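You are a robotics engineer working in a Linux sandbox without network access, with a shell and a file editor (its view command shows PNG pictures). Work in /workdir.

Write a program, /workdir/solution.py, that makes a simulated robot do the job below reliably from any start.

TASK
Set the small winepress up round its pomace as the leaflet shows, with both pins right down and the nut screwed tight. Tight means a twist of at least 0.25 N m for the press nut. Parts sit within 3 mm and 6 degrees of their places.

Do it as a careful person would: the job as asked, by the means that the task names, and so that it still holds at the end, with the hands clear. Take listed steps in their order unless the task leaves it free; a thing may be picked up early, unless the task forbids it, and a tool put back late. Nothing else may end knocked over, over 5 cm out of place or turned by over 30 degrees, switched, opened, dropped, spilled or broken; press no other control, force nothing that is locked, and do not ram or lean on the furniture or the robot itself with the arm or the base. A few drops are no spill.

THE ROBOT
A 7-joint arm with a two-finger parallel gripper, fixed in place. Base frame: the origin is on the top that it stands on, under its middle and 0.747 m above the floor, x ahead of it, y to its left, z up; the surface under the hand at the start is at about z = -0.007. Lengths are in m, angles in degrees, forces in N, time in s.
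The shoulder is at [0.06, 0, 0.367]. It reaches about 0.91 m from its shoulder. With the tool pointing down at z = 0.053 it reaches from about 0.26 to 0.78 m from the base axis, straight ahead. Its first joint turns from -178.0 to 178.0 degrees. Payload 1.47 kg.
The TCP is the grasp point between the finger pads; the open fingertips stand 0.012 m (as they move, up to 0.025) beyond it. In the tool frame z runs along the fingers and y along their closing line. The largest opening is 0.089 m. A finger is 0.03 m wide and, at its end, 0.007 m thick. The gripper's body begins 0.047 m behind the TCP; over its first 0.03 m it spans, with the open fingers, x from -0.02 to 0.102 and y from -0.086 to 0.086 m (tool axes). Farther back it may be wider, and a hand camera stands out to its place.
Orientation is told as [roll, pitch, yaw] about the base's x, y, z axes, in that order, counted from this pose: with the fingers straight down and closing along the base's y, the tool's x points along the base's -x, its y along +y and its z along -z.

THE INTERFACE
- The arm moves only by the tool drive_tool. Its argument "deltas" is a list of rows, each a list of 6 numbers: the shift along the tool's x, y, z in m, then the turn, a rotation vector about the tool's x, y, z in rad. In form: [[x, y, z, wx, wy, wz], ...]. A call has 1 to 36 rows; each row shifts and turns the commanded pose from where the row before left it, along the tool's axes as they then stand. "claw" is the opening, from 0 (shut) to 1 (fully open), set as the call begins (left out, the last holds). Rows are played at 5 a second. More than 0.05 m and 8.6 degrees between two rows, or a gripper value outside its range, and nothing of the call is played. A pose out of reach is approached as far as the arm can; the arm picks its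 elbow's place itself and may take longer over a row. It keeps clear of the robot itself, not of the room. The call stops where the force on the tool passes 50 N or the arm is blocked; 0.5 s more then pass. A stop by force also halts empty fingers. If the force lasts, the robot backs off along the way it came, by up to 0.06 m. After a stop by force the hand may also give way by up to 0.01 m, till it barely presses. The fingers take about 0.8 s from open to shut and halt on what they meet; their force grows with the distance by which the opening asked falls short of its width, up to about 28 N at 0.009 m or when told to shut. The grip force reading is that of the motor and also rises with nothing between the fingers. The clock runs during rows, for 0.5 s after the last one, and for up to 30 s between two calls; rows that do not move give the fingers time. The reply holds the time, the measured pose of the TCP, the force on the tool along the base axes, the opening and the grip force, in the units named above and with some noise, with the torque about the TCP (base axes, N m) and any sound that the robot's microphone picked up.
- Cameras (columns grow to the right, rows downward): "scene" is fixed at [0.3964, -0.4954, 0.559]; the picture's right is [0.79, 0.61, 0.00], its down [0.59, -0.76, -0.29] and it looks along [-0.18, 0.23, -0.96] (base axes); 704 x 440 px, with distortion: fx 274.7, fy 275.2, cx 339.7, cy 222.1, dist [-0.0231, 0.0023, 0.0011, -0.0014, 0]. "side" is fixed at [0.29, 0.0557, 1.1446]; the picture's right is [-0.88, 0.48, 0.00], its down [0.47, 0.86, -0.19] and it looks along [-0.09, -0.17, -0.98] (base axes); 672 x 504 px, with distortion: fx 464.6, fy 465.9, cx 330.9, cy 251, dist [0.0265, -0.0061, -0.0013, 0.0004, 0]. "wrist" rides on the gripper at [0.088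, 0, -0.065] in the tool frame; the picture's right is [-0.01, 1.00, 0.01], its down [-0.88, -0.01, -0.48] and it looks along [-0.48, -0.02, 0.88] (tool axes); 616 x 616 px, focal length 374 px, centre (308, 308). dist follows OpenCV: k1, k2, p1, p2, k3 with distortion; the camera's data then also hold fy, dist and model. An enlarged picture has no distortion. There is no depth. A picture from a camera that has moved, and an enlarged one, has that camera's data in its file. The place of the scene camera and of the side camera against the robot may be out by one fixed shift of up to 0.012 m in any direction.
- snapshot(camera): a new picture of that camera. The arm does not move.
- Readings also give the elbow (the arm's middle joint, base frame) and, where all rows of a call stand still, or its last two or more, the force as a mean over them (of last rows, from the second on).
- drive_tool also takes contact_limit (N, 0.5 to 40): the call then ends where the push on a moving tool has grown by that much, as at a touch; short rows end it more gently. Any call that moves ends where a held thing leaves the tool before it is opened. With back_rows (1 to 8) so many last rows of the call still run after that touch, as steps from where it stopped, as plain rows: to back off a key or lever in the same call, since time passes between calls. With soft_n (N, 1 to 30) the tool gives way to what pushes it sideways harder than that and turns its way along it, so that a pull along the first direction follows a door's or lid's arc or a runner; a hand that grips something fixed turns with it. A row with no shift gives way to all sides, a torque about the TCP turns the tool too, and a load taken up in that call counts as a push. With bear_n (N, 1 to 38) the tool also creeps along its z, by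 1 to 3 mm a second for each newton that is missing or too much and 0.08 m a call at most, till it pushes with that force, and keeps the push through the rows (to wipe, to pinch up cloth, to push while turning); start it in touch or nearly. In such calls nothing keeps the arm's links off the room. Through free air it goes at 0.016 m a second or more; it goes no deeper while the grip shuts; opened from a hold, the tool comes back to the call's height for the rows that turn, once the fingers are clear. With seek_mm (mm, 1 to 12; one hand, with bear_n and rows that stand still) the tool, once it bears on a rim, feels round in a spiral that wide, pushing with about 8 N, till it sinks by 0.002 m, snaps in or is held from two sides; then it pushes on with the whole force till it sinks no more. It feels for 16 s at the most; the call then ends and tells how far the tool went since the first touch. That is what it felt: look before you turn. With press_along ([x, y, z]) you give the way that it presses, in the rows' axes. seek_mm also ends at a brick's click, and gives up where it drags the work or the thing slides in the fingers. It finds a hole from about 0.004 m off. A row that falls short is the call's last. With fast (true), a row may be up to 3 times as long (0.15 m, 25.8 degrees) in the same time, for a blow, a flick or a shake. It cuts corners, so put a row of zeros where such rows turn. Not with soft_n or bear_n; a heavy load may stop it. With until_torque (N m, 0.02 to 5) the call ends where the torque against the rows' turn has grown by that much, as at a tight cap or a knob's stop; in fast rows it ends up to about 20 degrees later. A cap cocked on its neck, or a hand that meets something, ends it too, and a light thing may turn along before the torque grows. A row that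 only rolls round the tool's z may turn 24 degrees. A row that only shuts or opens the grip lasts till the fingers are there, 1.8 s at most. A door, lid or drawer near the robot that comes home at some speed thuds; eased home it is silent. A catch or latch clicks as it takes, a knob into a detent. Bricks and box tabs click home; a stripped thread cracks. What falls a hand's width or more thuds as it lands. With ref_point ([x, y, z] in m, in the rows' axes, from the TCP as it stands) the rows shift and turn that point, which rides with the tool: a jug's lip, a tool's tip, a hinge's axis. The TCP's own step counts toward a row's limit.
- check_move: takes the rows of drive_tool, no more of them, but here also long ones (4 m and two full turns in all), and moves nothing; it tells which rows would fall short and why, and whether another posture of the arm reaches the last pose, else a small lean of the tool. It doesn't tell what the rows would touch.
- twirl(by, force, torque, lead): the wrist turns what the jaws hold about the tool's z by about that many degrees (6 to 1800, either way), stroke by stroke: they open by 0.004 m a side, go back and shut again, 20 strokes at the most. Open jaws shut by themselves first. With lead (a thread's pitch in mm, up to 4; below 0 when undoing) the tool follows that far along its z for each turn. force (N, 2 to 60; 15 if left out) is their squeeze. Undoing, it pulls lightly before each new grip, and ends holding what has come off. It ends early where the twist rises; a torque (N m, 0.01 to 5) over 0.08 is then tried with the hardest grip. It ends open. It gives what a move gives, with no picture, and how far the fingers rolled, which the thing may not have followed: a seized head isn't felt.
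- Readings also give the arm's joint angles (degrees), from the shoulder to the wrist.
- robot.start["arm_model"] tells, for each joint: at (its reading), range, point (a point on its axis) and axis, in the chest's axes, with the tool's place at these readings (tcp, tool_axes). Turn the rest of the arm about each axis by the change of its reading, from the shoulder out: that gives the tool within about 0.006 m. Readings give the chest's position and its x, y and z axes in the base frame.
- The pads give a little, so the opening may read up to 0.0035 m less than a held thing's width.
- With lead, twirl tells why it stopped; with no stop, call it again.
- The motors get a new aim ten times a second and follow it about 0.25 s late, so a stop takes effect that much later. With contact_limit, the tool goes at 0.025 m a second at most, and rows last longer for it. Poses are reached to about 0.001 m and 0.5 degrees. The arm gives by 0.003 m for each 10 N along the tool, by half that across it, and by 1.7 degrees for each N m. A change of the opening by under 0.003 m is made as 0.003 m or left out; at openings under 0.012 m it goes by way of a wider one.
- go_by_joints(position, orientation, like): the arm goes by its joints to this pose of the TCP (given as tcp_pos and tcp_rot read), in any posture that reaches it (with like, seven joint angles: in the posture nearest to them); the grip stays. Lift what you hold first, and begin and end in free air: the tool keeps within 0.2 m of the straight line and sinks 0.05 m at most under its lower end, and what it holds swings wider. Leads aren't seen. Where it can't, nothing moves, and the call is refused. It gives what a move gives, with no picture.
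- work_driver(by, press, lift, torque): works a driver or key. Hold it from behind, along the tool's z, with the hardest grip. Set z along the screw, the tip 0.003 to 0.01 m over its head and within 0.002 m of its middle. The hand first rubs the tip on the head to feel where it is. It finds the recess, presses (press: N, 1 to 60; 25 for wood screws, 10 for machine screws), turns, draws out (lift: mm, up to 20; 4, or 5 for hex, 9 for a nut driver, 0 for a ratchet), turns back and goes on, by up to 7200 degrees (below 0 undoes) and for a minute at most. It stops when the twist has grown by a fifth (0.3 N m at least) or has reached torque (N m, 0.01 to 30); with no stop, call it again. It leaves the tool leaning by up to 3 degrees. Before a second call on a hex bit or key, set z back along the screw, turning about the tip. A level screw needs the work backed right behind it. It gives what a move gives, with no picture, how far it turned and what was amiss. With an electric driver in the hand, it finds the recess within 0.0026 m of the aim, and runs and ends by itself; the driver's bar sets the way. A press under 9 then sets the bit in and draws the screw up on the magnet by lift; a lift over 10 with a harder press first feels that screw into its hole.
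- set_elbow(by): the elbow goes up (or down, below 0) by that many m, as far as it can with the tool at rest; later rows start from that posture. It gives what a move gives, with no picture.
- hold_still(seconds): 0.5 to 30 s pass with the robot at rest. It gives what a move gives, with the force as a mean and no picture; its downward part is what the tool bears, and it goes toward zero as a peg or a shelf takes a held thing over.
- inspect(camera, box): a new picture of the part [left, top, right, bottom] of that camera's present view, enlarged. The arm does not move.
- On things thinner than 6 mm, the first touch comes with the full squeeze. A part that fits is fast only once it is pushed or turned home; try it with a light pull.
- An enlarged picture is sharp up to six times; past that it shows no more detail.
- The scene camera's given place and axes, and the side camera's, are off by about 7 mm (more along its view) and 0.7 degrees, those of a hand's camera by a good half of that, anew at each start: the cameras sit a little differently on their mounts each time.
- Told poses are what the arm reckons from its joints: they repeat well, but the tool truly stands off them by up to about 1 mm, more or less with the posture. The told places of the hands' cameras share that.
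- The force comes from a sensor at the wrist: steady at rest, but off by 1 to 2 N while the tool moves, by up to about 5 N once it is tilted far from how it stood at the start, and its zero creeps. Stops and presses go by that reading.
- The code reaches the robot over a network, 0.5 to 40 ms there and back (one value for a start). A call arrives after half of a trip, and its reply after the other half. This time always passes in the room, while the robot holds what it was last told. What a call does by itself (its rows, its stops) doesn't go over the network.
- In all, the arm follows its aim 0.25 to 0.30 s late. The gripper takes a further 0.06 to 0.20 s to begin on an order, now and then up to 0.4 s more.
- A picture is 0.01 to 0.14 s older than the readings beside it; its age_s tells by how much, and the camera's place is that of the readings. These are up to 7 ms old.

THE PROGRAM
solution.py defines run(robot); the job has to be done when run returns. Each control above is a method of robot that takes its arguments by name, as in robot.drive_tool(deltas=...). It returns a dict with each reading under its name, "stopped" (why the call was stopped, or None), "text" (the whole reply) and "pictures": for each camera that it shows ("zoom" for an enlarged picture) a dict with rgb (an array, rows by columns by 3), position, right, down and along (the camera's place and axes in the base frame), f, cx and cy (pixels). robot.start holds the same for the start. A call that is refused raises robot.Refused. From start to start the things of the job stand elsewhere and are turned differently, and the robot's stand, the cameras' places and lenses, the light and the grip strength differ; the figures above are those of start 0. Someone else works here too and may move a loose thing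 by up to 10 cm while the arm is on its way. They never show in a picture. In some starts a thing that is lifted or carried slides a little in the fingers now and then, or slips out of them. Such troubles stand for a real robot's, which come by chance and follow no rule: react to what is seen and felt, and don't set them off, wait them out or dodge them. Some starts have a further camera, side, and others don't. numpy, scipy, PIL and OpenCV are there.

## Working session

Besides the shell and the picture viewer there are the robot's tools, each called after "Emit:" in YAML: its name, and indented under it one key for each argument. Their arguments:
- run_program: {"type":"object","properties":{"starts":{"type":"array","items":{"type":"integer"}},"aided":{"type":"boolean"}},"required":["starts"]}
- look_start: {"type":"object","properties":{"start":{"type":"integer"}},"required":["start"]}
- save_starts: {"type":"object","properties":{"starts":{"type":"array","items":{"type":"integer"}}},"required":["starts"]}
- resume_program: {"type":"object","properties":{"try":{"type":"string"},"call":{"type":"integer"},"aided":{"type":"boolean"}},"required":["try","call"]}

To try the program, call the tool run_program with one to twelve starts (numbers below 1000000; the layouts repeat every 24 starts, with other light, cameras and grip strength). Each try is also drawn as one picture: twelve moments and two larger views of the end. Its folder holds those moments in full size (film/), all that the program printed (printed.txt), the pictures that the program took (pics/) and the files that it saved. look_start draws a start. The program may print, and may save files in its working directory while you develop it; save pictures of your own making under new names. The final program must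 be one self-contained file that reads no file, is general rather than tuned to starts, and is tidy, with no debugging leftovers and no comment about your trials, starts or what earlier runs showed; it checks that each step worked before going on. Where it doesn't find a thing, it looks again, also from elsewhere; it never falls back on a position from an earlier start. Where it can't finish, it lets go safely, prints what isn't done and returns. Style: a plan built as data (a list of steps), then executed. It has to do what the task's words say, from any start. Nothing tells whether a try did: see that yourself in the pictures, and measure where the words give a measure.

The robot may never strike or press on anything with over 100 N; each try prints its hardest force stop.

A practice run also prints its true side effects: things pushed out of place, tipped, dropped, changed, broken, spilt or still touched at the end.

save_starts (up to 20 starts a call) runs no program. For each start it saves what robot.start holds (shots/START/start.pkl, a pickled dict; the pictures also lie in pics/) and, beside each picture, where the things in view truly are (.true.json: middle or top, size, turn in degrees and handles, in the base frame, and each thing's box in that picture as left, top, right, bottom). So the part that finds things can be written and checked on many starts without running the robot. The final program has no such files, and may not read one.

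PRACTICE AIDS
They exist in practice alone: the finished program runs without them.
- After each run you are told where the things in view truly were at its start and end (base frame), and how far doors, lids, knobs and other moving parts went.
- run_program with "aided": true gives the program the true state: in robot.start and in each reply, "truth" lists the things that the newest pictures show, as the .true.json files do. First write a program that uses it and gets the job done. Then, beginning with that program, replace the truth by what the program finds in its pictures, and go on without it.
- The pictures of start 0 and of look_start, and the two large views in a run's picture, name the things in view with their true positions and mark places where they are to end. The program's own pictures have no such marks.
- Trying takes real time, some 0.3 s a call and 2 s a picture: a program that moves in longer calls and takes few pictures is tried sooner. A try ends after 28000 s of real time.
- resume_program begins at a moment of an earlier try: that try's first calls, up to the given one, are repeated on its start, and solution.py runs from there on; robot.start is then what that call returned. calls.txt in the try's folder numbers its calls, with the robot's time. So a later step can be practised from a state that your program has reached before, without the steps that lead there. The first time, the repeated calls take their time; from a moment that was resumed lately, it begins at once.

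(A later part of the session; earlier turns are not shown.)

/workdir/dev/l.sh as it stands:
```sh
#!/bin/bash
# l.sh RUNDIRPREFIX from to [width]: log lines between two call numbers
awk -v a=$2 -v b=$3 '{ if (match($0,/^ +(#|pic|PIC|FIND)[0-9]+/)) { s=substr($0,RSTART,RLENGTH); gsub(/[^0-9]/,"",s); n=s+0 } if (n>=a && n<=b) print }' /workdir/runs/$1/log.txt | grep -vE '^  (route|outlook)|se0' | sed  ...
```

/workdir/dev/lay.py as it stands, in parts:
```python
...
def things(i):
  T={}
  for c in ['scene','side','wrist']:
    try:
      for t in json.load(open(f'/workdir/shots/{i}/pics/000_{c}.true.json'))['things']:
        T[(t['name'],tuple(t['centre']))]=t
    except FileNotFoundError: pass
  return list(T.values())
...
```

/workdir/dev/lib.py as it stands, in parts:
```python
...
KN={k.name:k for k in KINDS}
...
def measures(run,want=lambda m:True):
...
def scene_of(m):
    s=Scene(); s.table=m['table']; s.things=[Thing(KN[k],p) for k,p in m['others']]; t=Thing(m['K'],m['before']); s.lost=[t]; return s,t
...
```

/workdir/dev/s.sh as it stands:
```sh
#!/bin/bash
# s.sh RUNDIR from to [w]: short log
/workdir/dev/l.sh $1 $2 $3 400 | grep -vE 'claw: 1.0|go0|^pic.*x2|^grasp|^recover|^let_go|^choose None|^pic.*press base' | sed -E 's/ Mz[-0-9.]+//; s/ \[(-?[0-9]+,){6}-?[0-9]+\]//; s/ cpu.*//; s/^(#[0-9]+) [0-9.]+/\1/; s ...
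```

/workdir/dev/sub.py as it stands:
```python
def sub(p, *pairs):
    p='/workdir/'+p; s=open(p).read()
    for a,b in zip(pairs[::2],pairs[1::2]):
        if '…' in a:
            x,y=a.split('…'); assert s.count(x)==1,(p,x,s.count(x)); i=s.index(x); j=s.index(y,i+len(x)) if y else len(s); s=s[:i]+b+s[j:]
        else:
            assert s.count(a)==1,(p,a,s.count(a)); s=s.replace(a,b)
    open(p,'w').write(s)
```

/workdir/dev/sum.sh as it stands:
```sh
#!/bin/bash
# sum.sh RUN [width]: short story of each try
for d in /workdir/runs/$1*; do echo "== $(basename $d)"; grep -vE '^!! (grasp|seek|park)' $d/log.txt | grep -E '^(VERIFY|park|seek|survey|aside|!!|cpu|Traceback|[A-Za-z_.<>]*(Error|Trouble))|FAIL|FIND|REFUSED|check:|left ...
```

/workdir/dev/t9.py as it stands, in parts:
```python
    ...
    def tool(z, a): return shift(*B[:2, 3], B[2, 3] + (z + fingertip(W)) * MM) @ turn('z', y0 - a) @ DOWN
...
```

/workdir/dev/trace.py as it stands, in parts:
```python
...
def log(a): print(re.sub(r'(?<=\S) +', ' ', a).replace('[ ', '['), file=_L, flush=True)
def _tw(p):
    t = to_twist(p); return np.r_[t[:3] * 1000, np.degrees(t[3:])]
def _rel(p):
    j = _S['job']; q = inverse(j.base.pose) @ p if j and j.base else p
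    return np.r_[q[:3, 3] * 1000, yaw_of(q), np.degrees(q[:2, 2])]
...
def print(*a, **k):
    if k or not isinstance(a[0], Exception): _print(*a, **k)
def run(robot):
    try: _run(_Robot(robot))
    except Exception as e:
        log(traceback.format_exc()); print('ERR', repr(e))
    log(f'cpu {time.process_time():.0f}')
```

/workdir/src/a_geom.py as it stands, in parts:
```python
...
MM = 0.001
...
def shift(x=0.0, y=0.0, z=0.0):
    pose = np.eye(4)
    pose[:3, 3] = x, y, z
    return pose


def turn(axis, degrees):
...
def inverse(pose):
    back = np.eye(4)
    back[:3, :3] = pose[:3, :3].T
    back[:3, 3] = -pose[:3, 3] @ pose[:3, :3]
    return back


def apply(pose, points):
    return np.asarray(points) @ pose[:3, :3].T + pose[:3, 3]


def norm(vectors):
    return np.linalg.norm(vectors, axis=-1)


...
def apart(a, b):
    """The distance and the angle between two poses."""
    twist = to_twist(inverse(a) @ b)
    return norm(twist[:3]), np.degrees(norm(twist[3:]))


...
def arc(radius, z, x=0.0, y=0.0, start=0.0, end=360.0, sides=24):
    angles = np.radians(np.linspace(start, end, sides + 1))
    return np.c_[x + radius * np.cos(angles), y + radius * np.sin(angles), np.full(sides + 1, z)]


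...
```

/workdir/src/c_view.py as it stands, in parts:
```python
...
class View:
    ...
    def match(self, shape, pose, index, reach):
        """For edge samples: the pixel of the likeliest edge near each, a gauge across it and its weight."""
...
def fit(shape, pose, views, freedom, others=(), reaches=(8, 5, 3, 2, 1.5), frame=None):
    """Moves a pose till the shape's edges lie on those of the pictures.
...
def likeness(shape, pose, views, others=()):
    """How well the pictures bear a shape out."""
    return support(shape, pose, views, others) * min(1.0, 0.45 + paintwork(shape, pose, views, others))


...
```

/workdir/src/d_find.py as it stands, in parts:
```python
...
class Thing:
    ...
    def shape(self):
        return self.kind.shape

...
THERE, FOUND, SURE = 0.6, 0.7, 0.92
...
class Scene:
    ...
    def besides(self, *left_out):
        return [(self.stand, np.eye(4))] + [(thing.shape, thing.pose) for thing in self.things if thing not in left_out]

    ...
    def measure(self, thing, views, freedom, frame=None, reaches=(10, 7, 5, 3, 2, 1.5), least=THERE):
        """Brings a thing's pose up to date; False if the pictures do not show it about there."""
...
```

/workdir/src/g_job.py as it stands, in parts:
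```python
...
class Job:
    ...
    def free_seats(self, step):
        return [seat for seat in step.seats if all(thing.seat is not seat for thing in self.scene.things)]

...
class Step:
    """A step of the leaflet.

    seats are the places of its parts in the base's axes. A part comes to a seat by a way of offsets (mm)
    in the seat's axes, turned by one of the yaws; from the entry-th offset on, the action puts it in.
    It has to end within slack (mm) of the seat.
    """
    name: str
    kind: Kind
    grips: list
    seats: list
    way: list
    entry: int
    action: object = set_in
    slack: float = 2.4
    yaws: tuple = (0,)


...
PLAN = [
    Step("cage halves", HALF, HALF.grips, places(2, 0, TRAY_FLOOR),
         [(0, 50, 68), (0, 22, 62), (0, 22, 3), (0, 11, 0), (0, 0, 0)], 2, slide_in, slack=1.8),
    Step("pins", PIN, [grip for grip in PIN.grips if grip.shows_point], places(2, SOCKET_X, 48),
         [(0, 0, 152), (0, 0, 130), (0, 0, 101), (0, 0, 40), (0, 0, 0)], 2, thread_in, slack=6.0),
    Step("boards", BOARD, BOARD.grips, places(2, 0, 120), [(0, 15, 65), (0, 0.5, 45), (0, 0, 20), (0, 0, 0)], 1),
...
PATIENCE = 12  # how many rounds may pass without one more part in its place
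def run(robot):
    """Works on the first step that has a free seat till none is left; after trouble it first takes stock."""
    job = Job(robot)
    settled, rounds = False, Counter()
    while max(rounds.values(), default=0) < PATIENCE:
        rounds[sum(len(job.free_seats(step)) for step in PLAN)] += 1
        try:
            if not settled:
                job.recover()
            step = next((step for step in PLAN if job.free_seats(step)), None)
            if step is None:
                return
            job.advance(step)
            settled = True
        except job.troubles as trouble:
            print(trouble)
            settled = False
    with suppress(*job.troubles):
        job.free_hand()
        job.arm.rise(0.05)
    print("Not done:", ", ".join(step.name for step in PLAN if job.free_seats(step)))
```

```bash
cd /workdir && cat > /tmp/e.py <<'EOF'
exec(open('/workdir/dev/sub.py').read())
sub('src/g_job.py',
'''    while max(rounds.values(), default=0) < PATIENCE:
        rounds[sum(len(job.free_seats(step)) for step in PLAN)] += 1
''','''    while rounds[(left := sum(len(job.free_seats(step)) for step in PLAN))] < PATIENCE:
        rounds[left] += 1
''',
'''            if step is None:
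                return
''','''            if step is None:
                print("The press is set up and its nut is tight.")
                return
''',
'''            print(trouble)
''','''            print("Looking again:", trouble)
''',
'''if job.free_seats(step)))''','''if job.free_seats(step)) or "the last look")''',
'''    It has to end within slack (mm) of the seat.
''','''    It then has to be seen within slack (mm) of the seat, which is wider for parts that a hole centres.
''')
sub('dev/trace.py','not isinstance(a[0], Exception)','not isinstance(a[-1], Exception)',
'''    log(f'cpu {time.process_time():.0f}')''','''    log(f'cpu {time.process_time():.0f} {_judge()}')
def _judge():
    T = _S['truth']; b = [t for t in T if t['name'] == 'press base']
    if not b: return ''
    B = shift(*b[0]['centre']) @ turn('z', b[0]['yaw']) @ shift(0, -.0125, 0); o = []
    W = {'cage half': (0, 32, -9), 'locking pin': (85, 0, -2), 'half-moon board': (0, 29.5, 33), 'press block': (28, 0, 44), 'pressure plate': (0, 0, 75), 'press nut': (0, 0, 104)}
    for n, w in W.items():
        for t in T:
            if t['name'] == n:
                p = apply(inverse(B), t['centre']) * 1000; p[:2] = abs(p[:2]); a = max(t['tilt'], abs((t['yaw'] - b[0]['yaw'] + 90) % 180 - 90) * (w[2] in (-9, 33, 44)))
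                o.append(f"{norm(p - w):.1f}" + (f"/{a:.0f}deg" if a > 2 else ''))
    return 'END ' + ' '.join(o)''')
EOF
python3 /tmp/e.py; dev/build.sh dev/trace.py; python3 --version; OMP_NUM_THREADS=1 python3 dev/plan0.py 0 7
```

```text
Python 3.13.15
 0 3/-26 4/26 | 0/8 1/8 | 5/20 8/10 | 0/15 2/-0 | 0/8 | 0/-0 15
 7 3/-35 5/35 | 1/18 3/30 | 0/10 9/40 | 2/25 PARK35t0 20/35 | 1/25 | 13/15 13
```

Emit:
run_program:
  starts: [62,63,64,65,66,68,69,71,73]
  aided: true

```text
start 62: the program ran to its end; ended at 892 s after 490 calls; force stops 0; side effects: none; picture: runs/026_start62/film.png
truly, at the start (base frame, m): press base middle [0.316, -0.363, 0.099], turned -93.0 degrees; cage half middle [0.401, -0.043, 0.045], turned 164.0 degrees; cage half middle [0.411, -0.577, 0.045], turned 103.0 degrees; locking pin middle [0.326, -0.796, 0.055], turned -61.0 degrees; locking pin middle [0.372, -0.771, 0.055], turned -22.0 degrees; half-moon board middle [0.09, -0.231, 0.013], turned -52.0 degrees; press block middle [0.511, 0.06, 0.007], turned -43.0 degrees; half-moon board middle [0.308, 0.189, 0.013], turned 120.0 degrees; press block middle [0.326, 0.058, 0.007], turned -82.0 degrees; pressure plate middle [0.238, -0.606, 0.004], turned 92.0 degrees; press nut middle [0.075, -0.626, 0.005], turned -90.0 degrees
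truly, at the end (base frame, m): press base middle [0.316, -0.363, 0.099], turned -93.0 degrees; cage half middle [0.335, -0.363, 0.09], turned 87.0 degrees; cage half middle [0.272, -0.36, 0.09], turned -92.0 degrees; locking pin middle [0.308, -0.276, 0.098], turned -106.0 degrees; locking pin middle [0.299, -0.447, 0.098], turned 160.0 degrees; half-moon board middle [0.274, -0.361, 0.133], turned -93.0 degrees; press block middle [0.302, -0.39, 0.143], turned 87.0 degrees; half-moon board middle [0.334, -0.364, 0.133], turned 88.0 degrees; press block middle [0.306, -0.334, 0.143], turned 88.0 degrees; pressure plate middle [0.303, -0.362, 0.174], turned -1.0 degrees; press nut middle [0.303, -0.362, 0.203], turned -115.0 degrees; leaflet middle [0.614, -0.353, 0.123], turned -95.0 degrees
The press is set up and its nut is tight.

start 63: the program ran to its end; ended at 1079 s after 646 calls; force stops 0; side effects: none; picture: runs/026_start63/film.png
truly, at the start (base frame, m): press base middle [0.295, -0.074, 0.102], turned -76.0 degrees; cage half middle [0.351, 0.192, 0.048], turned -89.0 degrees; cage half middle [0.335, -0.312, 0.048], turned 92.0 degrees; locking pin middle [0.39, -0.513, 0.058], turned -73.0 degrees; locking pin middle [0.438, -0.499, 0.058], turned -71.0 degrees; half-moon board middle [0.262, 0.116, 0.016], turned -91.0 degrees; press block middle [0.272, 0.413, 0.01], turned -8.0 degrees; half-moon board middle [0.111, -0.433, 0.016], turned -159.0 degrees; press block middle [0.487, 0.335, 0.01], turned -164.0 degrees; pressure plate middle [0.223, -0.259, 0.007], turned -36.0 degrees; press nut middle [0.142, 0.258, 0.008], turned 79.0 degrees; leaflet middle [0.554, -0.145, 0.126], turned -98.0 degrees
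truly, at the end (base frame, m): press base middle [0.295, -0.074, 0.102], turned -76.0 degrees; cage half middle [0.313, -0.07, 0.093], turned 104.0 degrees; cage half middle [0.252, -0.085, 0.093], turned -76.0 degrees; locking pin middle [0.262, 0.006, 0.101], turned 59.0 degrees; locking pin middle [0.302, -0.159, 0.101], turned -164.0 degrees; half-moon board middle [0.256, -0.084, 0.136], turned -76.0 degrees; press block middle [0.29, -0.106, 0.146], turned -76.0 degrees; half-moon board middle [0.312, -0.07, 0.136], turned 104.0 degrees; press block middle [0.277, -0.051, 0.146], turned 103.0 degrees; pressure plate middle [0.284, -0.077, 0.177], turned 56.0 degrees; press nut middle [0.283, -0.077, 0.206], turned -40.0 degrees; leaflet middle [0.554, -0.145, 0.126], turned -98.0 degrees
The press is set up and its nut is tight.

start 64: the program ran to its end; ended at 979 s after 568 calls; force stops 0; side effects: none; picture: runs/026_start64/film.png
truly, at the start (base frame, m): press base middle [0.275, -0.234, 0.104], turned -107.0 degrees; cage half middle [0.393, 0.006, 0.05], turned -18.0 degrees; cage half middle [0.394, -0.409, 0.05], turned 21.0 degrees; locking pin middle [0.33, -0.658, 0.059], turned -80.0 degrees; locking pin middle [0.38, -0.656, 0.059], turned -87.0 degrees; half-moon board middle [0.223, -0.019, 0.017], turned -68.0 degrees; press block middle [0.457, 0.152, 0.012], turned 58.0 degrees; half-moon board middle [0.297, 0.138, 0.017], turned 30.0 degrees; press block middle [0.165, 0.251, 0.012], turned 81.0 degrees; pressure plate middle [0.21, -0.428, 0.009], turned 150.0 degrees; press nut middle [0.195, -0.617, 0.01], turned 163.0 degrees
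truly, at the end (base frame, m): press base middle [0.275, -0.235, 0.104], turned -107.0 degrees; cage half middle [0.234, -0.222, 0.095], turned -107.0 degrees; cage half middle [0.294, -0.241, 0.095], turned 73.0 degrees; locking pin middle [0.239, -0.313, 0.102], turned 166.0 degrees; locking pin middle [0.288, -0.15, 0.102], turned -91.0 degrees; half-moon board middle [0.235, -0.223, 0.137], turned -106.0 degrees; press block middle [0.255, -0.258, 0.148], turned -107.0 degrees; half-moon board middle [0.292, -0.241, 0.137], turned 72.0 degrees; press block middle [0.271, -0.204, 0.148], turned 75.0 degrees; pressure plate middle [0.263, -0.232, 0.179], turned 98.0 degrees; press nut middle [0.263, -0.231, 0.208], turned -129.0 degrees
The press is set up and its nut is tight.

start 65: the program ran to its end; ended at 882 s after 518 calls; force stops 0; side effects: none; picture: runs/026_start65/film.png
truly, at the start (base frame, m): press base middle [0.39, -0.27, 0.103], turned -76.0 degrees; cage half middle [0.392, 0.019, 0.049], turned -106.0 degrees; cage half middle [0.502, -0.499, 0.049], turned 90.0 degrees; locking pin middle [0.401, -0.7, 0.058], turned -84.0 degrees; locking pin middle [0.451, -0.701, 0.058], turned -90.0 degrees; half-moon board middle [0.182, -0.082, 0.016], turned -89.0 degrees; press block middle [0.286, -0.019, 0.011], turned 22.0 degrees; half-moon board middle [0.5, 0.249, 0.016], turned 11.0 degrees; press block middle [0.299, 0.085, 0.011], turned 8.0 degrees; pressure plate middle [0.203, -0.465, 0.008], turned 30.0 degrees; press nut middle [0.277, -0.61, 0.009], turned 28.0 degrees
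truly, at the end (base frame, m): press base middle [0.39, -0.27, 0.103], turned -76.0 degrees; cage half middle [0.347, -0.282, 0.094], turned -75.0 degrees; cage half middle [0.409, -0.266, 0.094], turned 105.0 degrees; locking pin middle [0.399, -0.356, 0.101], turned 122.0 degrees; locking pin middle [0.356, -0.192, 0.101], turned -117.0 degrees; half-moon board middle [0.35, -0.28, 0.136], turned -75.0 degrees; press block middle [0.373, -0.246, 0.147], turned 104.0 degrees; half-moon board middle [0.406, -0.266, 0.136], turned 104.0 degrees; press block middle [0.386, -0.299, 0.147], turned -76.0 degrees; pressure plate middle [0.377, -0.273, 0.178], turned -38.0 degrees; press nut middle [0.378, -0.273, 0.207], turned -97.0 degrees; leaflet middle [0.687, -0.224, 0.126], turned -71.0 degrees
The press is set up and its nut is tight.

start 66: the program ran to its end; ended at 959 s after 559 calls; force stops 0; side effects: none; picture: runs/026_start66/film.png
truly, at the start (base frame, m): press base middle [0.36, -0.048, 0.108], turned -121.0 degrees; cage half middle [0.431, 0.194, 0.054], turned -59.0 degrees; cage half middle [0.334, -0.306, 0.054], turned 178.0 degrees; locking pin middle [0.167, -0.485, 0.064], turned -105.0 degrees; locking pin middle [0.217, -0.478, 0.064], turned -107.0 degrees; half-moon board middle [0.18, 0.105, 0.022], turned -88.0 degrees; press block middle [0.435, 0.386, 0.016], turned -124.0 degrees; half-moon board middle [0.032, -0.254, 0.022], turned -4.0 degrees; press block middle [0.471, 0.473, 0.016], turned 81.0 degrees; pressure plate middle [0.056, -0.492, 0.013], turned 92.0 degrees; press nut middle [0.171, 0.267, 0.014], turned 125.0 degrees
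truly, at the end (base frame, m): press base middle [0.36, -0.048, 0.108], turned -121.0 degrees; cage half middle [0.376, -0.058, 0.099], turned 58.0 degrees; cage half middle [0.322, -0.024, 0.099], turned -122.0 degrees; locking pin middle [0.394, 0.032, 0.106], turned -59.0 degrees; locking pin middle [0.305, -0.113, 0.106], turned 153.0 degrees; half-moon board middle [0.324, -0.026, 0.142], turned -121.0 degrees; press block middle [0.363, -0.017, 0.152], turned -120.0 degrees; half-moon board middle [0.374, -0.056, 0.142], turned 59.0 degrees; press block middle [0.334, -0.065, 0.152], turned -122.0 degrees; pressure plate middle [0.349, -0.04, 0.183], turned -121.0 degrees; press nut middle [0.349, -0.041, 0.212], turned -24.0 degrees; leaflet middle [0.615, -0.141, 0.132], turned -94.0 degrees
The press is set up and its nut is tight.

start 68: the program ran to its end; ended at 906 s after 526 calls; force stops 0; side effects: none; picture: runs/026_start68/film.png
truly, at the start (base frame, m): press base middle [0.363, 0.029, 0.106], turned -135.0 degrees; cage half middle [0.626, 0.086, 0.052], turned -97.0 degrees; cage half middle [0.404, -0.243, 0.052], turned 49.0 degrees; locking pin middle [0.186, -0.228, 0.061], turned -111.0 degrees; locking pin middle [0.234, -0.248, 0.061], turned -147.0 degrees; half-moon board middle [0.518, 0.208, 0.019], turned -52.0 degrees; press block middle [0.556, 0.352, 0.014], turned -50.0 degrees; half-moon board middle [0.623, 0.458, 0.019], turned 96.0 degrees; press block middle [0.699, 0.307, 0.014], turned 105.0 degrees; pressure plate middle [0.203, -0.088, 0.011], turned 78.0 degrees; press nut middle [0.089, -0.21, 0.012], turned 143.0 degrees
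truly, at the end (base frame, m): press base middle [0.363, 0.028, 0.106], turned -135.0 degrees; cage half middle [0.331, 0.06, 0.097], turned -135.0 degrees; cage half middle [0.376, 0.015, 0.097], turned 45.0 degrees; locking pin middle [0.294, -0.022, 0.104], turned -70.0 degrees; locking pin middle [0.413, 0.097, 0.104], turned 22.0 degrees; half-moon board middle [0.376, 0.018, 0.139], turned 45.0 degrees; press block middle [0.334, 0.019, 0.15], turned -135.0 degrees; half-moon board middle [0.333, 0.058, 0.139], turned -135.0 degrees; press block middle [0.374, 0.058, 0.15], turned -133.0 degrees; pressure plate middle [0.354, 0.037, 0.181], turned 62.0 degrees; press nut middle [0.354, 0.037, 0.21], turned -157.0 degrees
The press is set up and its nut is tight.

start 69: the program ran to its end; ended at 884 s after 507 calls; force stops 0; side effects: none; picture: runs/026_start69/film.png
truly, at the start (base frame, m): press base middle [0.355, 0.073, 0.099], turned -98.0 degrees; cage half middle [0.455, 0.298, 0.045], turned -67.0 degrees; cage half middle [0.402, -0.221, 0.045], turned 98.0 degrees; locking pin middle [0.292, -0.43, 0.055], turned -37.0 degrees; locking pin middle [0.333, -0.402, 0.055], turned -36.0 degrees; half-moon board middle [0.322, 0.255, 0.013], turned 169.0 degrees; press block middle [0.358, 0.395, 0.007], turned -96.0 degrees; half-moon board middle [0.217, -0.194, 0.013], turned -97.0 degrees; press block middle [0.388, 0.485, 0.007], turned 51.0 degrees; pressure plate middle [0.063, -0.216, 0.004], turned 9.0 degrees; press nut middle [0.202, 0.333, 0.005], turned 40.0 degrees; leaflet middle [0.659, -0.068, 0.123], turned -113.0 degrees
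truly, at the end (base frame, m): press base middle [0.355, 0.073, 0.099], turned -98.0 degrees; cage half middle [0.374, 0.07, 0.09], turned 81.0 degrees; cage half middle [0.311, 0.08, 0.09], turned -98.0 degrees; locking pin middle [0.355, 0.16, 0.097], turned 5.0 degrees; locking pin middle [0.33, -0.008, 0.097], turned 42.0 degrees; half-moon board middle [0.372, 0.07, 0.133], turned 82.0 degrees; press block middle [0.347, 0.104, 0.143], turned -99.0 degrees; half-moon board middle [0.313, 0.079, 0.133], turned -98.0 degrees; press block middle [0.339, 0.047, 0.143], turned -98.0 degrees; pressure plate middle [0.343, 0.076, 0.174], turned 92.0 degrees; press nut middle [0.342, 0.075, 0.203], turned -63.0 degrees
The press is set up and its nut is tight.

start 71: the program ran to its end; ended at 1286 s after 843 calls; force stops 0; side effects: none; picture: runs/026_start71/film.png
truly, at the start (base frame, m): press base middle [0.238, -0.227, 0.109], turned -138.0 degrees; cage half middle [0.479, -0.065, 0.055], turned 138.0 degrees; cage half middle [0.134, -0.424, 0.055], turned 56.0 degrees; locking pin middle [0.015, -0.521, 0.064], turned -127.0 degrees; locking pin middle [0.034, -0.567, 0.064], turned -176.0 degrees; half-moon board middle [0.247, 0.028, 0.022], turned -140.0 degrees; press block middle [0.422, 0.122, 0.017], turned -34.0 degrees; half-moon board middle [-0.09, -0.366, 0.022], turned -164.0 degrees; press block middle [0.635, 0.045, 0.017], turned 93.0 degrees; pressure plate middle [0.005, -0.238, 0.014], turned 143.0 degrees; press nut middle [0.338, 0.155, 0.015], turned -123.0 degrees; pin block middle [0.025, -0.545, 0.02], turned -72.0 degrees
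truly, at the end (base frame, m): press base middle [0.24, -0.231, 0.109], turned -137.0 degrees; cage half middle [0.209, -0.199, 0.1], turned -137.0 degrees; cage half middle [0.252, -0.245, 0.1], turned 42.0 degrees; locking pin middle [0.294, -0.165, 0.107], turned 148.0 degrees; locking pin middle [0.168, -0.279, 0.107], turned -154.0 degrees; half-moon board middle [0.211, -0.2, 0.142], turned -137.0 degrees; press block middle [0.253, -0.203, 0.152], turned 42.0 degrees; half-moon board middle [0.251, -0.243, 0.142], turned 44.0 degrees; press block middle [0.21, -0.241, 0.152], turned -138.0 degrees; pressure plate middle [0.23, -0.223, 0.183], turned -155.0 degrees; press nut middle [0.231, -0.222, 0.212], turned 81.0 degrees; pin block middle [0.024, -0.543, 0.02], turned -72.0 degrees; leaflet middle [0.562, -0.373, 0.132], turned -131.0 degrees
The press is set up and its nut is tight.

start 73: the program ran to its end; ended at 1209 s after 718 calls; force stops 0; side effects: none; picture: runs/026_start73/film.png
truly, at the start (base frame, m): press base middle [0.38, -0.044, 0.103], turned -49.0 degrees; cage half middle [0.306, 0.253, 0.049], turned -43.0 degrees; cage half middle [0.703, -0.083, 0.049], turned 19.0 degrees; locking pin middle [0.738, -0.253, 0.059], turned -25.0 degrees; locking pin middle [0.761, -0.209, 0.059], turned -3.0 degrees; half-moon board middle [0.209, 0.114, 0.017], turned -138.0 degrees; press block middle [0.249, 0.408, 0.011], turned -70.0 degrees; half-moon board middle [0.155, 0.204, 0.017], turned -51.0 degrees; press block middle [0.023, 0.433, 0.011], turned -114.0 degrees; pressure plate middle [0.505, -0.168, 0.008], turned -61.0 degrees; press nut middle [0.581, -0.379, 0.009], turned -39.0 degrees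; leaflet middle [0.553, 0.26, 0.127], turned -56.0 degrees; apple juice bottle middle [0.327, 0.568, 0.149], turned -80.0 degrees
truly, at the end (base frame, m): press base middle [0.38, -0.043, 0.103], turned -49.0 degrees; cage half middle [0.347, -0.072, 0.094], turned -48.0 degrees; cage half middle [0.394, -0.03, 0.094], turned 131.0 degrees; locking pin middle [0.426, -0.114, 0.102], turned -155.0 degrees; locking pin middle [0.314, 0.012, 0.102], turned 1.0 degrees; half-moon board middle [0.392, -0.032, 0.137], turned 131.0 degrees; press block middle [0.352, -0.031, 0.147], turned 132.0 degrees; half-moon board middle [0.349, -0.071, 0.137], turned -49.0 degrees; press block middle [0.39, -0.073, 0.147], turned 131.0 degrees; pressure plate middle [0.371, -0.052, 0.178], turned -64.0 degrees; press nut middle [0.37, -0.052, 0.207], turned 109.0 degrees
The press is set up and its nut is tight.
```

```bash
cd /workdir && sed -i 's/| grep -vE "^V /| grep -vE "held. FAIL 0.[5-9]|^V /; s/s\/ close=True ok=\/ \/;/s\/ close=True ok=\/ \/; s\/ err\\[.*\/\/;/' dev/sum.sh && dev/sum.sh 026 80 24
```

```text
== 026_start62
V nut 0.5/0.8 n10@490; cpu 85 END 1.1 0.8 1.8 1.0 1.0 1.4 0.3 1.1 0.6 0.6; 
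== 026_start63
#144 the held thing left the tool; !! fingers do not hold the pin; FIND157 pin True 0.78; aside ['pin', '']@158; aside ['pin', '']@195; !! fingers do not hold the block; seek ['block']@392; FIND404 block True 0.98; V nut 0.5/0.5 n10@646; cpu 106 END 1.2 0.3 1.2 1.8 2.0 1.1 1.8 1.5 1.1 0.1; 
== 026_start64
#166 the held thing left the tool; !! fingers do not hold the pin; seek ['pin']@173; FIND182 pin True 0.79; park@279; #282 the held thing left the tool; !! fingers do not hold the board; seek ['board']@293; FIND306 board True 0.82; V nut 0.2/0.4 n10@568; cpu 112 END 1.6 0.5 0.9 0.1 0.3 1.3 0.2 0.6 0.7 0.3; 
== 026_start65
park@240; V block 3.4/0.4 NO n7@363; V nut 0.4/0.2 n10@518; cpu 90 END 1.2 0.7 0.8 2.0 0.8 0.5 1.9 1.8 0.9 0.1; 
== 026_start66
  PIC262x1 board FAIL 0.04; !! board is not where it was; PIC277x2 board FAIL 0.01; FIND285 board True 0.78; V nut 0.6/0.5 n10@559; cpu 110 END 0.7 1.1 1.2 1.5 1.1 1.4 0.9 1.0 1.6 0.6; 
== 026_start68
#321 the held thing left the tool; !! fingers do not hold the block; seek ['block']@332; FIND342 block True 0.97; V nut 0.2/0.1 n10@526; cpu 86 END 0.8 1.1 1.3 1.3 2.2 0.4 2.0 1.4 0.2 0.2; 
== 026_start69
V nut 0.3/0.5 n10@507; cpu 84 END 0.4 0.8 1.2 1.6 1.2 1.1 1.6 0.3 1.3 0.7; 
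== 026_start71
V half 1.9/0.3 NO n1@131; park@299; !! board does not go into its place; aside ['board', '']@551; park@551; V nut 0.6/0.5 n10@843; cpu 136 END 0.8 1.3 1.2 1.5 0.5 0.7 1.5 1.4 2.1 1.1; 
== 026_start73
#50 heard: thud | the held thing left the tool; !! fingers do not hold the cage half; FIND61 cage half True 0.89; PIC117x1 cage half (held) FAIL 0.15; PIC126x1 cage half (held) FAIL 0.16; #346 the held thing left the tool; !! fingers do not hold the block; seek ['block']@359; FIND374 block True 0.97; #427 the held thing left the tool; !! fingers do not hold the block; seek ['block']@433; FIND445 block True 0.95; park@458; #483 the held thing left the tool; !! fingers do not hold the block; seek ['block']@498; FIND510 block True 0.98; park@526; V nut 0.2/0.4 n10@718; cpu 129 END 0.6 0.7 1.7 1.6 1.3 1.3 1.0 1.3 0.9 1.0; 
```

```bash
cd /workdir; dev/s.sh 026_start71 296 372 150 | grep -v 'route\|outlook' | head -70
```

```text
#296 dr1 {claw: 0} T[-183.9 -172.9 51.5 133.9 -19.7 21.0] F[0.9,0,0.2] o14.4 g28 
#297 dr4 {cl12} H[-176.3 -142.2 19.9 178.5 0.1 0.1] F[0.5,0.2,-0.8] o14.4 g28 
pic298x1 board (held) 0.89 d=[0 -0.6 0.2 -0.1 -0.2 -0.1] at[-176.7 -142.8 19.7 178.6 0 0.2] err[-0.5 0.6 -1.7] yaw0.5 tilt 0.2/0
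park ['']
#299 dr5 H[-218.4 -194.5 49.7 -143.5 -0.2 -0.1] F[1.1,-0.2,-0.6] o14.4 g28 
#302 dr7 H[-302.4 -292.6 40.4 -93.6 0.4 0] F[0.2,-0.1,-0.9] o14.4 g28 
#304 dr9 H[-493.8 -338.7 50.6 -87.1 0.2 -0.3] F[0.5,-0.1,-1.0] o14.4 g28 
pic305x1 board (held) 0.86 d=[0.8 0.1 0.1 0.2 0.1 0.4] at[-494.3 -338.9 50.1 -87.5 0.3 -0.2] err[-0.5 -0.2 -1.7] yaw0.5 tilt 0.4/0
#306 dr8 {cl4} H[-494.7 -339.3 20.1 -86.9 0.3 -0.2] F[0.7,0.1,-0.4] o14.4 g28 
#307 dr4 {cl6} H[-493.7 -339.2 20.0 -87.0 0.3 -0.2] F[0.3,-0.3,-0.6] o14.4 g28 
#308 dr18 {cl3} H[-493.8 -339.3 -0.2 -86.9 0.2 -0.2] F[0.3,-0.4,0.4] o14.4 g28 row 17: touch
advance ['boards']
choose cost 21.0 g416 w15 pick[50 445 60 -20 10 0] put[-53 241 181 -10 10 0]
PIC315x2 board 0.82 d=[1.5 -0.7 0.1 0 0 -0.1] at[-494.4 -340.9 0 -87.0 0.2 -0.2] err[-0.5 2.2 -1.8] yaw-0.1 tilt 0.3/0
pic318x1 board 0.72 d=[-0.4 0.2 0.1 0 0 0.2] at[-494.3 -340.5 0.1 -86.8 0.1 -0.2] err[-0.2 1.8 -1.6] yaw0.2 tilt 0.3/0
#320 dr10 {cl4} T[-460.0 -337.7 62.4 167.9 -9.6 2.0] F[1.0,-0.2,0.1] o24.8 g0 
#321 dr1 {claw: 0} T[-460.1 -337.8 62.4 167.9 -9.6 2.0] F[0.8,0.1,0.3] o14.4 g28 
#322 dr4 {cl12} H[-494.5 -340.1 20.4 -86.8 0.1 -0.2] F[0.6,0,-0.6] o14.4 g28 
pic323x1 board (held) 0.86 d=[0 -0.4 0.2 0.8 -0.5 0.5] at[-494.3 -340.6 20.0 -87.4 -0.2 0.6] err[-0.2 1.0 -1.6] yaw-0.5 tilt 0.6/0
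#324 dr8 H[-519.7 -136.5 19.7 -108.5 -0.1 0.7] F[0.6,0,-0.5] o14.4 g28 
#325 dr9 H[-365.8 9.8 19.2 -130.1 0.2 0.5] F[0.5,-0.1,-0.6] o14.4 g28 
#327 dr9 H[-193.8 88.2 109.1 -152.5 0.2 0.5] F[0.2,-0.6,-0.8] o14.4 g28 
#328 dr10 H[-40.6 16.9 236.5 -172.2 0.2 0.2] F[0.5,0.1,-0.8] o14.4 g28 
#329 dr3 {cl8} H[0.2 -15.1 184.2 -179.8 0 0.1] F[0.8,0,-0.9] o14.4 g28 
#330 dr1 {cl3} H[0.1 -14.8 184.6 -179.8 0 0.1] F[0.6,-0.3,-0.7] o14.4 g27 
PIC331x1 board (held) 0.93 d=[-1.3 -0.1 -0.4 -0.8 29.5 -0.6] at[2.9 -1.5 208.2 179.3 -7.3 -27.1] err[-0.1 0.3 -1.0] yaw0.2 tilt 29.4/30
#332 dr7 {cl6} H[-0.2 -15.0 184.4 -180.0 0.1 -0.1] F[0.5,-0.2,-0.7] o14.4 g28 
#333 dr7 {cl3} H[1.0 -0.8 165.2 -180.0 0.1 0] F[0.5,-0.2,-0.9] o14.4 g28 
pic334x1 board (held) 0.94 d=[0 -0.1 0.5 0 0.3 -0.4] at[0.4 -0.8 165.1 -179.7 0.4 -0.4] err[0 1.5 -1.5] yaw0.3 tilt 0.5/0
#335 dr4 {cl6} H[-1.2 -1.1 164.3 -179.8 0.2 0.2] F[-0.3,2.6,1.3] o14.4 g28 
#336 dr4 {cl6} H[0 -0.8 165.0 -179.7 0.1 0.2] F[0,1.7,0.4] o14.4 g28 
#337 dr4 {cl6} H[0 -0.8 165.0 -179.8 0.2 0.3] F[-2.3,4.6,2.4] o14.4 g27 
#338 dr4 {cl6} H[0 -0.8 165.0 -179.8 0.2 0.3] F[-2.3,4.6,2.3] o14.4 g28 
#339 dr4 {cl6} H[0 -0.9 165.0 -179.7 0.2 0.4] F[-3.7,6.6,3.5] o14.4 g28 
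#340 dr35 {cl3} H[0.1 -0.7 165.2 -179.7 0.2 0.3] F[-0.4,0.8,0.8] o14.4 g28 row 2: touch
pic341x1 board (held) 0.93 d=[-0.1 -0.1 -0.1 0 0.1 0] at[0 -0.7 165.4 -179.7 0.2 0.2] err[0.1 1.9 -0.9] yaw0.2 tilt 0.3/0
#342 dr4 {cl6} H[0.4 0.1 166.2 -179.6 0.2 0.3] F[-1.1,2.4,1.2] o14.4 g28 
#343 dr4 {cl6} H[0 0.1 166.3 -179.7 0.2 0.4] F[-3.5,3.7,2.8] o14.4 g28 
#344 dr4 {cl6} H[-0.1 0.4 166.3 -180.0 0.3 0.2] F[-2.8,6.2,2.9] o14.4 g28 
#345 dr35 {cl3} H[0 0.5 166.5 -179.9 0.3 0.2] F[-1.5,2.9,2.0] o14.4 g28 row 2: touch
pic346x1 board (held) 0.92 d=[0.3 -0.1 -0.5 -0.4 0.2 -0.2] at[-0.1 1.1 166.7 -179.4 0.1 0.1] err[0.4 0.8 -0.7] yaw0.6 tilt 0.1/0
#347 dr4 {cl6} H[-0.1 1.4 167.7 179.9 -0.2 -0.1] F[0.8,-0.2,-0.8] o14.4 g28 
#348 dr4 {cl6} H[-0.3 -0.6 167.5 179.9 -0.2 -0.1] F[0.8,0,-0.7] o14.4 g28 
#349 dr4 {cl6} H[-0.5 -1.4 167.3 179.9 -0.2 -0.1] F[0.6,0.1,-0.8] o14.4 g28 
#350 dr36 {cl3} H[-0.7 -1.8 163.2 179.9 -0.2 -0.1] F[0.1,1.1,0.1] o14.4 g28 row 5: touch
pic351x1 board (held) 0.95 d=[-0.2 -0.1 0.2 0.1 -0.9 0.2] at[-0.8 -2.7 162.6 179.7 0 0.8] err[-0.3 1.1 -1.4] yaw0.6 tilt 0.8/1
#352 dr4 {cl6} H[0.8 -0.7 164.1 179.8 -0.1 0] F[-1.2,3.2,0.5] o14.4 g28 
#353 dr4 {cl6} H[0.8 -0.7 164.1 179.8 -0.1 0] F[-0.9,3.1,0.6] o14.4 g28 
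#354 dr4 {cl6} H[1.2 -0.1 165.1 179.9 -0.1 0] F[-0.1,4.0,0.8] o14.4 g28 
#355 dr34 {cl3} H[1.3 0 165.3 179.8 -0.2 0] F[0.2,0.7,0.4] o14.4 g28 row 2: touch
pic356x1 board (held) 0.91 d=[0.1 0 -0.3 0 0.1 0] at[1.4 0.3 165.4 179.8 -0.2 -0.1] err[0 1.0 -1.1] yaw0.8 tilt 0.3/0
#357 dr4 {cl6} H[-0.9 1.4 166.1 -179.7 -0.1 0.1] F[0.7,0,-0.6] o14.4 g28 
#358 dr4 {cl6} H[-0.2 0.2 166.8 -179.7 -0.1 0.1] F[0.5,-0.2,-0.6] o14.4 g28 
#359 dr4 {cl6} H[-1.1 0.2 166.5 -179.7 -0.1 0.1] F[0.5,-0.3,-0.7] o14.4 g28 
#360 dr35 {cl3} H[-1.4 -0.1 163.8 -179.7 -0.1 0.1] F[0,1.2,0.1] o14.4 g27 row 4: touch
pic361x1 board (held) 0.93 d=[0.1 0 -0.3 -0.2 0.2 -0.1] at[-1.5 0.3 164.1 -179.5 -0.3 -0.1] err[0.7 0.6 -0.3] yaw0.5 tilt 0.3/0
#362 dr4 {cl6} H[-0.5 0.5 165.1 -180.0 0.3 0] F[0.1,5.2,2.3] o14.4 g28 
#363 dr4 {cl6} H[-0.6 0 164.8 -180.0 0.5 0.3] F[0,1.0,0.3] o14.4 g28 row 3: touch
#364 dr4 {cl6} H[-0.2 0.6 165.3 -179.8 -0.1 0.1] F[-2.5,4.8,1.0] o14.4 g28 
#365 dr35 {cl3} H[-0.2 1.1 165.6 -179.8 0 -0.2] F[-1.3,2.5,2.3] o14.4 g28 row 2: touch
pic366x1 board (held) 0.90 d=[0 0 0 0 0 0] at[-0.2 1.0 165.6 -179.9 -0.1 -0.1] err[0.2 0.3 -0.9] yaw0.1 tilt 0.2/0
#367 dr4 {cl6} H[0.4 -0.7 166.3 -179.9 -0.1 -0.1] F[0.6,0,-0.5] o14.4 g28 
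#368 dr4 {cl6} H[-0.8 -2.4 167.3 -179.9 -0.1 -0.1] F[0.7,0,-0.6] o14.4 g28 
#369 dr4 {cl6} H[-0.8 -2.4 167.3 -179.9 -0.1 -0.1] F[0.6,-0.1,-0.4] o14.4 g28 
#370 dr36 {cl3} H[-1.0 -2.2 161.2 -179.9 -0.1 -0.1] F[0.5,0.3,-0.3] o14.4 g28 row 5: touch
pic371x1 board (held) 0.90 d=[0 -0.1 0.2 0.1 -0.1 0.1] at[-1.1 -2.3 161.0 180.0 -0.1 0] err[0.7 0.4 -1.5] yaw-0.1 tilt 0.1/0
#372 dr4 {cl6} H[-0.1 -1.7 162.6 180.0 0 0.1] F[-1.2,2.9,0.5] o14.4 g28 
```

```bash
cd /workdir && python3 - <<'EOF'
import glob,re,numpy as np
for f in sorted(glob.glob('runs/0*/log.txt')):
    for l in open(f):
        m=re.match(r' *PIC(\d+)x1 (.*) \(held\) (\d\.\d+) d=\[([^]]*)\]',l)
        if m:
            d=np.array(m[4].split(),float)
            if np.linalg.norm(d[:3])>6 or np.linalg.norm(d[3:])>8: print(f[5:-8].replace('_start','/'),m[1],m[2],m[3],d.round().astype(int).tolist(),end='; ')
        if 'not in the fingers' in l and 'advance' in l: print('\nLOST',f,l.strip())
EOF
dev/s.sh 026_start73 114 132 150 | grep -v 'route\|outlook'
```

```text
LOST runs/017_start2/log.txt !! advance: the nut is not in the fingers as it was

LOST runs/020_start5/log.txt !! advance: the cage half is not in the fingers as it was
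020/5 58 cage half 0.62 [0, -1, 7, 5, 0, -2]; 021/28 93 cage half 0.72 [6, 0, 2, 1, 3, 1]; 
LOST runs/021_start30/log.txt !! advance: the block is not in the fingers as it was
021/30 427 block 0.80 [3, 0, -16, 0, -4, 0]; 022/31 359 pin 0.93 [0, 0, -1, 0, 9, 1]; 022/31 555 block 0.80 [10, -2, -8, 0, -5, 0]; 022/31 562 block 0.80 [-8, 0, 7, 0, 4, 0]; 022/32 56 cage half 0.73 [-8, -1, 18, 0, 0, -1]; 
LOST runs/022_start32/log.txt !! advance: the board is not in the fingers as it was
022/36 421 nut 0.74 [1, 0, 0, -2, -11, -2]; 022/37 358 cage half 0.96 [2, 0, 2, -5, -11, 0]; 022/39 118 cage half 0.84 [-3, 0, 11, 0, -1, 0]; 022/39 126 cage half 0.85 [-4, -1, 5, -1, 0, 0]; 022/39 406 block 0.92 [1, 0, 7, -1, -5, -1]; 
LOST runs/023_start46/log.txt !! advance: the pin is not in the fingers as it was
024/47 262 pin 0.89 [1, 0, -1, 0, 12, 1]; 024/47 267 pin 0.88 [1, 0, 0, 0, 18, -1]; 024/47 277 pin 0.92 [-1, 0, 0, 0, 9, 0]; 024/57 116 pin 0.73 [-2, -1, 1, -3, 0, 8]; 025/55 360 block 0.98 [9, 0, -15, -1, 0, 0]; 025/55 583 nut 0.78 [1, 0, -1, 0, -10, -1]; 026/65 354 block 0.91 [-3, 1, 0, 0, 10, -1]; 026/71 331 board 0.93 [-1, 0, 0, -1, 30, -1]; 026/73 117 cage half 0.95 [1, 1, 2, 3, -10, 1]; 026/73 126 cage half 0.89 [1, 0, 2, 4, -7, -1]; #114 dr11 {cl4} T[-325.9 112.8 44.9 81.7 -37.2 -19.5] F[-0.3,-0.3,-0.6] o22.0 g0 
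#115 dr1 {claw: 0} T[-325.8 113.7 44.7 81.7 -37.2 -19.5] F[-0.3,0.1,-0.6] o11.5 g28 
#116 dr4 {cl12} H[-215.3 187.7 91.8 150.6 -28.2 -49.9] F[-0.6,0.1,-2.2] o11.9 g13 
PIC117x1 cage half (held) FAIL 0.15 d=[0 0 0 0 0 0] at[-215.3 187.7 91.8 150.6 -28.2 -49.9] err[1.6 4.1 9.7] yaw4.0 tilt 89.9/81
PIC117x1 cage half (held) 0.95 d=[0.8 1.2 1.9 3.1 -9.9 0.9] at[-206.1 183.9 71.7 146.4 -30.9 -47.3] err[-0.3 -0.9 -1.1] yaw-0.1 tilt 80.6/81
#118 dr1 {cl8} H[-201.4 188.3 91.6 146.9 -30.3 -47.4] F[-0.1,-0.3,-3.0] o11.5 g28 
#119 dr3 H[-151.2 211.7 91.1 155.5 -20.9 -48.2] F[-0.5,0.1,-3.2] o11.5 g28 
#120 dr6 H[-72.0 210.6 157.1 165.6 -8.7 -40.6] F[-0.1,-0.4,-3.2] o11.5 g28 
#123 dr15 H[5.6 -33.2 159.5 180.0 0.6 -1.9] F[0,-0.5,-2.8] o11.5 g28 
#124 dr2 H[0.3 -49.3 112.9 -179.6 0.3 -0.1] F[0,-0.5,-2.8] o11.2 g28 
#125 dr1 {cl3} H[0.2 -49.6 113.2 -179.6 0.3 -0.1] F[0,-0.5,-2.9] o11.2 g28 
PIC126x1 cage half (held) FAIL 0.16 d=[0 0 0 0 0 0] at[0.2 -49.6 113.2 -179.6 0.3 -0.1] err[5.6 6.2 1.1] yaw1.9 tilt 0.3/7
PIC126x1 cage half (held) 0.89 d=[1.2 0 2.3 3.8 -7.0 -0.9] at[3.3 -66.4 108.2 178.3 -0.5 7.6] err[-0.6 -0.7 0] yaw-0.2 tilt 7.6/7
#127 dr4 {cl6} H[0.7 -50.4 112.5 -180.0 0 0.3] F[0.1,-0.4,-3.2] o11.2 g28 
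#128 dr8 {cl3} H[0.9 -22.3 107.4 -180.0 0 0.3] F[-0.2,-0.5,-3.0] o11.2 g28 
pic129x1 cage half (held) 0.92 d=[-0.2 0.1 0 -0.1 0.1 -0.1] at[0.9 -22.0 107.5 -179.8 0.1 0.2] err[-0.4 -0.8 -0.3] yaw-0.4 tilt 0.1/0
#130 dr4 {cl6} H[-0.2 -21.4 106.6 -179.9 0.1 0.2] F[0.1,-0.5,-2.9] o11.2 g28 
#131 dr15 {cl3} H[-0.7 -22.5 47.5 -179.9 0.1 0.2] F[0.2,-0.4,-2.8] o11.2 g28 
pic132x1 cage half (held) 0.90 d=[-0.1 0.1 0.1 0.1 0.3 0] at[-1.0 -22.2 47.3 -180.0 0.3 0] err[-0.8 -0.6 -0.6] yaw-0.5 tilt 0.3/0
```

```bash
cd /workdir && cat dev/lib.py | cut -c1-220; ls runs/02{0_start5,1_start30,2_start32,3_start46}/measures.pkl
```

```text
import sys,glob,pickle,time,os
for _f in sorted(glob.glob('/workdir/src/*.py')): exec(compile(open(_f).read(),_f,'exec'))
np.set_printoptions(suppress=True,precision=2,linewidth=170)
def load(i):
    return pickle.load(open(glob.glob(f'/workdir/runs/01[012]_start{i}/survey.pkl')[0],'rb'))
OFF={'press base':(12.5,0),'cage half':(32,180),'half-moon board':(29.5,180)}
def tpose(t):
    dy,fl=OFF.get(t['name'],(0,0))
    return shift(*t['centre'][:2],t['foot_top_z'][0])@turn('z',t['yaw']+fl)@shift(0,-dy*MM)
def draw(v,shape,pose,others=(),col=(0,255,0),im=None,k=1):
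    im=cv2.resize(v.rgb[:,:,::-1],None,fx=k,fy=k,interpolation=cv2.INTER_CUBIC) if im is None else im
    for u in (v.project(apply(pose,shape.points[v.edges(shape,pose,others)]))+.5)*k-.5: cv2.circle(im,(int(u[0]*16),int(u[1]*16)),10,col,-1,cv2.LINE_AA,4)
    return im
def tile(ims,cols,out='/workdir/dev/a.png',w=None):
    if w: ims=[cv2.resize(m,(w,int(w*ims[0].shape[0]/ims[0].shape[1])),interpolation=cv2.INTER_AREA) for m in ims]
    ims=list(ims)+[np.zeros_like(ims[0])]*(-len(ims)%cols)
    cv2.imwrite(out,np.vstack([np.hstack(ims[i:i+cols]) for i in range(0,len(ims),cols)]))
def truths(T):
    R={}
    for t in T:
        p=tpose(t)
        if not any(apart(p,q)[0]<.01 for q in R.get(t['name'],[])): R.setdefault(t['name'],[]).append(p)
    a,b=R['locking pin']; R['pin block']=[shift(*((a[:2,3]+b[:2,3])/2),R['press base'][0][2,3])@turn('z',bearing(a[:,3]-b[:,3]))]
    return R
def calibrated(i):
    D,T=load(i); R=truths(T); f=f'/tmp/cal{i}.pkl'
    V=[View(p,np.eye(4),tool,o) for tag,p,tool,o in D if tag!='start']
    if not os.path.exists(f):
        B=base_shape(); pickle.dump(calibrate(B,fit(B,R['press base'][0],V[-4:],(8,8,8,.01,.01,4),reaches=(14,10,6)),V),open(f,'wb'))
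    p,m=pickle.load(open(f,'rb'))
    for v in V: v.pose=v.told@m
    return V,p,R
import json
KN={k.name:k for k in KINDS}
def run_pics(run):
    R=[int(l.split()[0][1:]) for l in open(f'/workdir/runs/{run}/log.txt') if 'REFUSED' in l]
    def n(k):
        for r in R: k+=r<=k
        return k
    N=[n(int(l.split()[0])) for l in open(f'/workdir/runs/{run}/calls.txt') if l.split()[-1] in('snapshot','inspect')]
    F=sorted([f for f in glob.glob(f'/workdir/runs/{run}/pics/*.png') if not os.path.basename(f).startswith('000')],key=lambda f:int(os.path.basename(f).split('_')[0]))
    return dict(zip(N,F))
def picture(f):
    p=json.load(open(f[:-3]+'json')); p['rgb']=cv2.imread(f)[:,:,::-1]; return p
def measures(run,want=lambda m:True):
    P=run_pics(run); f=open(f'/workdir/runs/{run}/measures.pkl','rb')
    while True:
        try: m=pickle.load(f)
        except EOFError: return
        m['n']=m['views'][-1][0]
        if not want(m) or any(n not in P for n,_,_ in m['views']): continue
        m['V']=[View(picture(P[n]),m['mount'],t,o) for n,t,o in m['views']]; m['O']=[(KN[k].shape,p) for k,p in m['others']]; m['K']=KN[m['kind']]
        yield m
def tw(p):
    t=to_twist(p); return np.r_[t[:3]*1000,np.degrees(t[3:])]
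def scene_of(m):
    s=Scene(); s.table=m['table']; s.things=[Thing(KN[k],p) for k,p in m['others']]; t=Thing(m['K'],m['before']); s.lost=[t]; return s,t
def terr(m,p):
    T=[t for t in m['truth'] if t['name'].endswith(m['kind'])]; c=apply(p,m['K'].shape.middle)
    return min([c-t['centre'] for t in T],key=norm,default=np.full(3,np.nan))*1000
def state(run,n=None):
    F=sorted(glob.glob(f'/workdir/runs/{run}/state*.pkl'),key=lambda f:int(f.split('state')[1][:-4])); f=F[0] if n is None else [f for f in F if int(f.split('state')[1][:-4])<=n][-1]
    S=pickle.load(open(f,'rb')); s=Scene(); s.table=S['table']; s.unknown=cKDTree(S['unknown'].astype(float)); s.things=[Thing(KN[k],p) for k,p,h in S['things']]; s.lost=[]
    for t,(k,p,h) in zip(s.things,S['things']): t.holder=None if h is None else s.things[h]
    return s,S
def kin(): return Kinematics(pickle.load(open('/workdir/shots/0/start.pkl','rb')))
runs/020_start5/measures.pkl
runs/021_start30/measures.pkl
runs/022_start32/measures.pkl
runs/023_start46/measures.pkl
```

```bash
cd /workdir && cat > /tmp/s.py <<'EOF'
exec(open('/workdir/dev/lib.py').read())
rng=np.random.default_rng(0)
def old(s,t,V,pinch):
    return s.measure(t,V,(2,.3,2,.8,4,3),pinch,least=SURE) or s.measure(t,V,(3,.9,4,4,8,5),pinch,(14,10,7,5,3,2,1.5),FOUND)
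def new(s,t,V,pinch):
    if s.measure(t,V,(2,.3,2,.8,4,3),pinch,least=SURE): return True
    others=s.besides(t); before=t.pose; R=[]
    for a,x,z in SL:
        f=pinch@shift(x*MM,0,z*MM)@turn('y',a)
        p=fit(t.shape,f@inverse(pinch)@before,V,(3,.9,4,4,8,5),others,(14,10,7,5,3,2),f)
        R.append((likeness(t.shape,p,V,others)/t.clarity-.003*apart(p@inverse(before)@pinch,pinch)[1]-4*apart(p@inverse(before)@pinch,pinch)[0],p))
    t.pose=max(R,key=lambda r:r[0])[1]
    return s.measure(t,V,(2,.3,2,.8,4,3),pinch,least=FOUND)
SL=[(a,0,0) for a in range(-35,36,7)]+[(a,x,z) for x,z,_ in np.vstack([arc(8,0,sides=6)[1:],arc(16,0,sides=10)[1:]]) for a in (0,)]+[(a,x,z) for a in(-14,14) for x,z in((0,8),(0,-8),(8,0),(-8,0))]
C=Counter(); T=Counter()
for run in sorted(glob.glob('runs/02[56]_*'))[:int(sys.argv[1])]:
    seen=Counter()
    def want(m):
        if not(m['held'] and m['ok']): return False
        seen[m['kind']]+=1; return seen[m['kind']]==2
    for m in measures(run[5:],want):
        pinch=m['V'][0].tool@m['anchor']
        for mode in 'st':
            b=rng.uniform(0,6.28); r=rng.uniform(8,18)*MM if mode=='s' else rng.uniform(0,3)*MM; a=rng.uniform(-4,4) if mode=='s' else rng.choice([-1,1])*rng.uniform(10,30)
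            for f in (old,new):
                s,t=scene_of(m); s.things.append(t); t.pose=pinch@shift(r*np.cos(b),0,r*np.sin(b))@turn('y',a)@inverse(pinch)@m['after']; t0=time.time()
                ok=f(s,t,m['V'],pinch); T[f.__name__]+=time.time()-t0
                P=np.array([[0,0,0],t.shape.middle*[1,1,2]]); e=norm(apply(t.pose,P)-apply(m['after'],P)).max()
                C[m['kind'],f.__name__,'fail' if not ok else 'ok' if e<.003 else 'WRONG']+=1
for k in KN:
    if C[k,'new','ok']: print(k,*[f"{f}: {C[k,f,'ok']} ok {C[k,f,'fail']} fail {C[k,f,'WRONG']} wrong;" for f in('old','new')])
print(T)
EOF
OMP_NUM_THREADS=1 timeout 570 python3 /tmp/s.py 8
```

```text
cage half old: 9 ok 3 fail 4 wrong; new: 16 ok 0 fail 0 wrong;
board old: 11 ok 2 fail 3 wrong; new: 16 ok 0 fail 0 wrong;
plate old: 13 ok 3 fail 0 wrong; new: 16 ok 0 fail 0 wrong;
nut old: 10 ok 6 fail 0 wrong; new: 16 ok 0 fail 0 wrong;
block old: 12 ok 3 fail 1 wrong; new: 16 ok 0 fail 0 wrong;
pin old: 5 ok 0 fail 11 wrong; new: 6 ok 0 fail 10 wrong;
Counter({'new': 107.19000387191772, 'old': 48.659369707107544})
```

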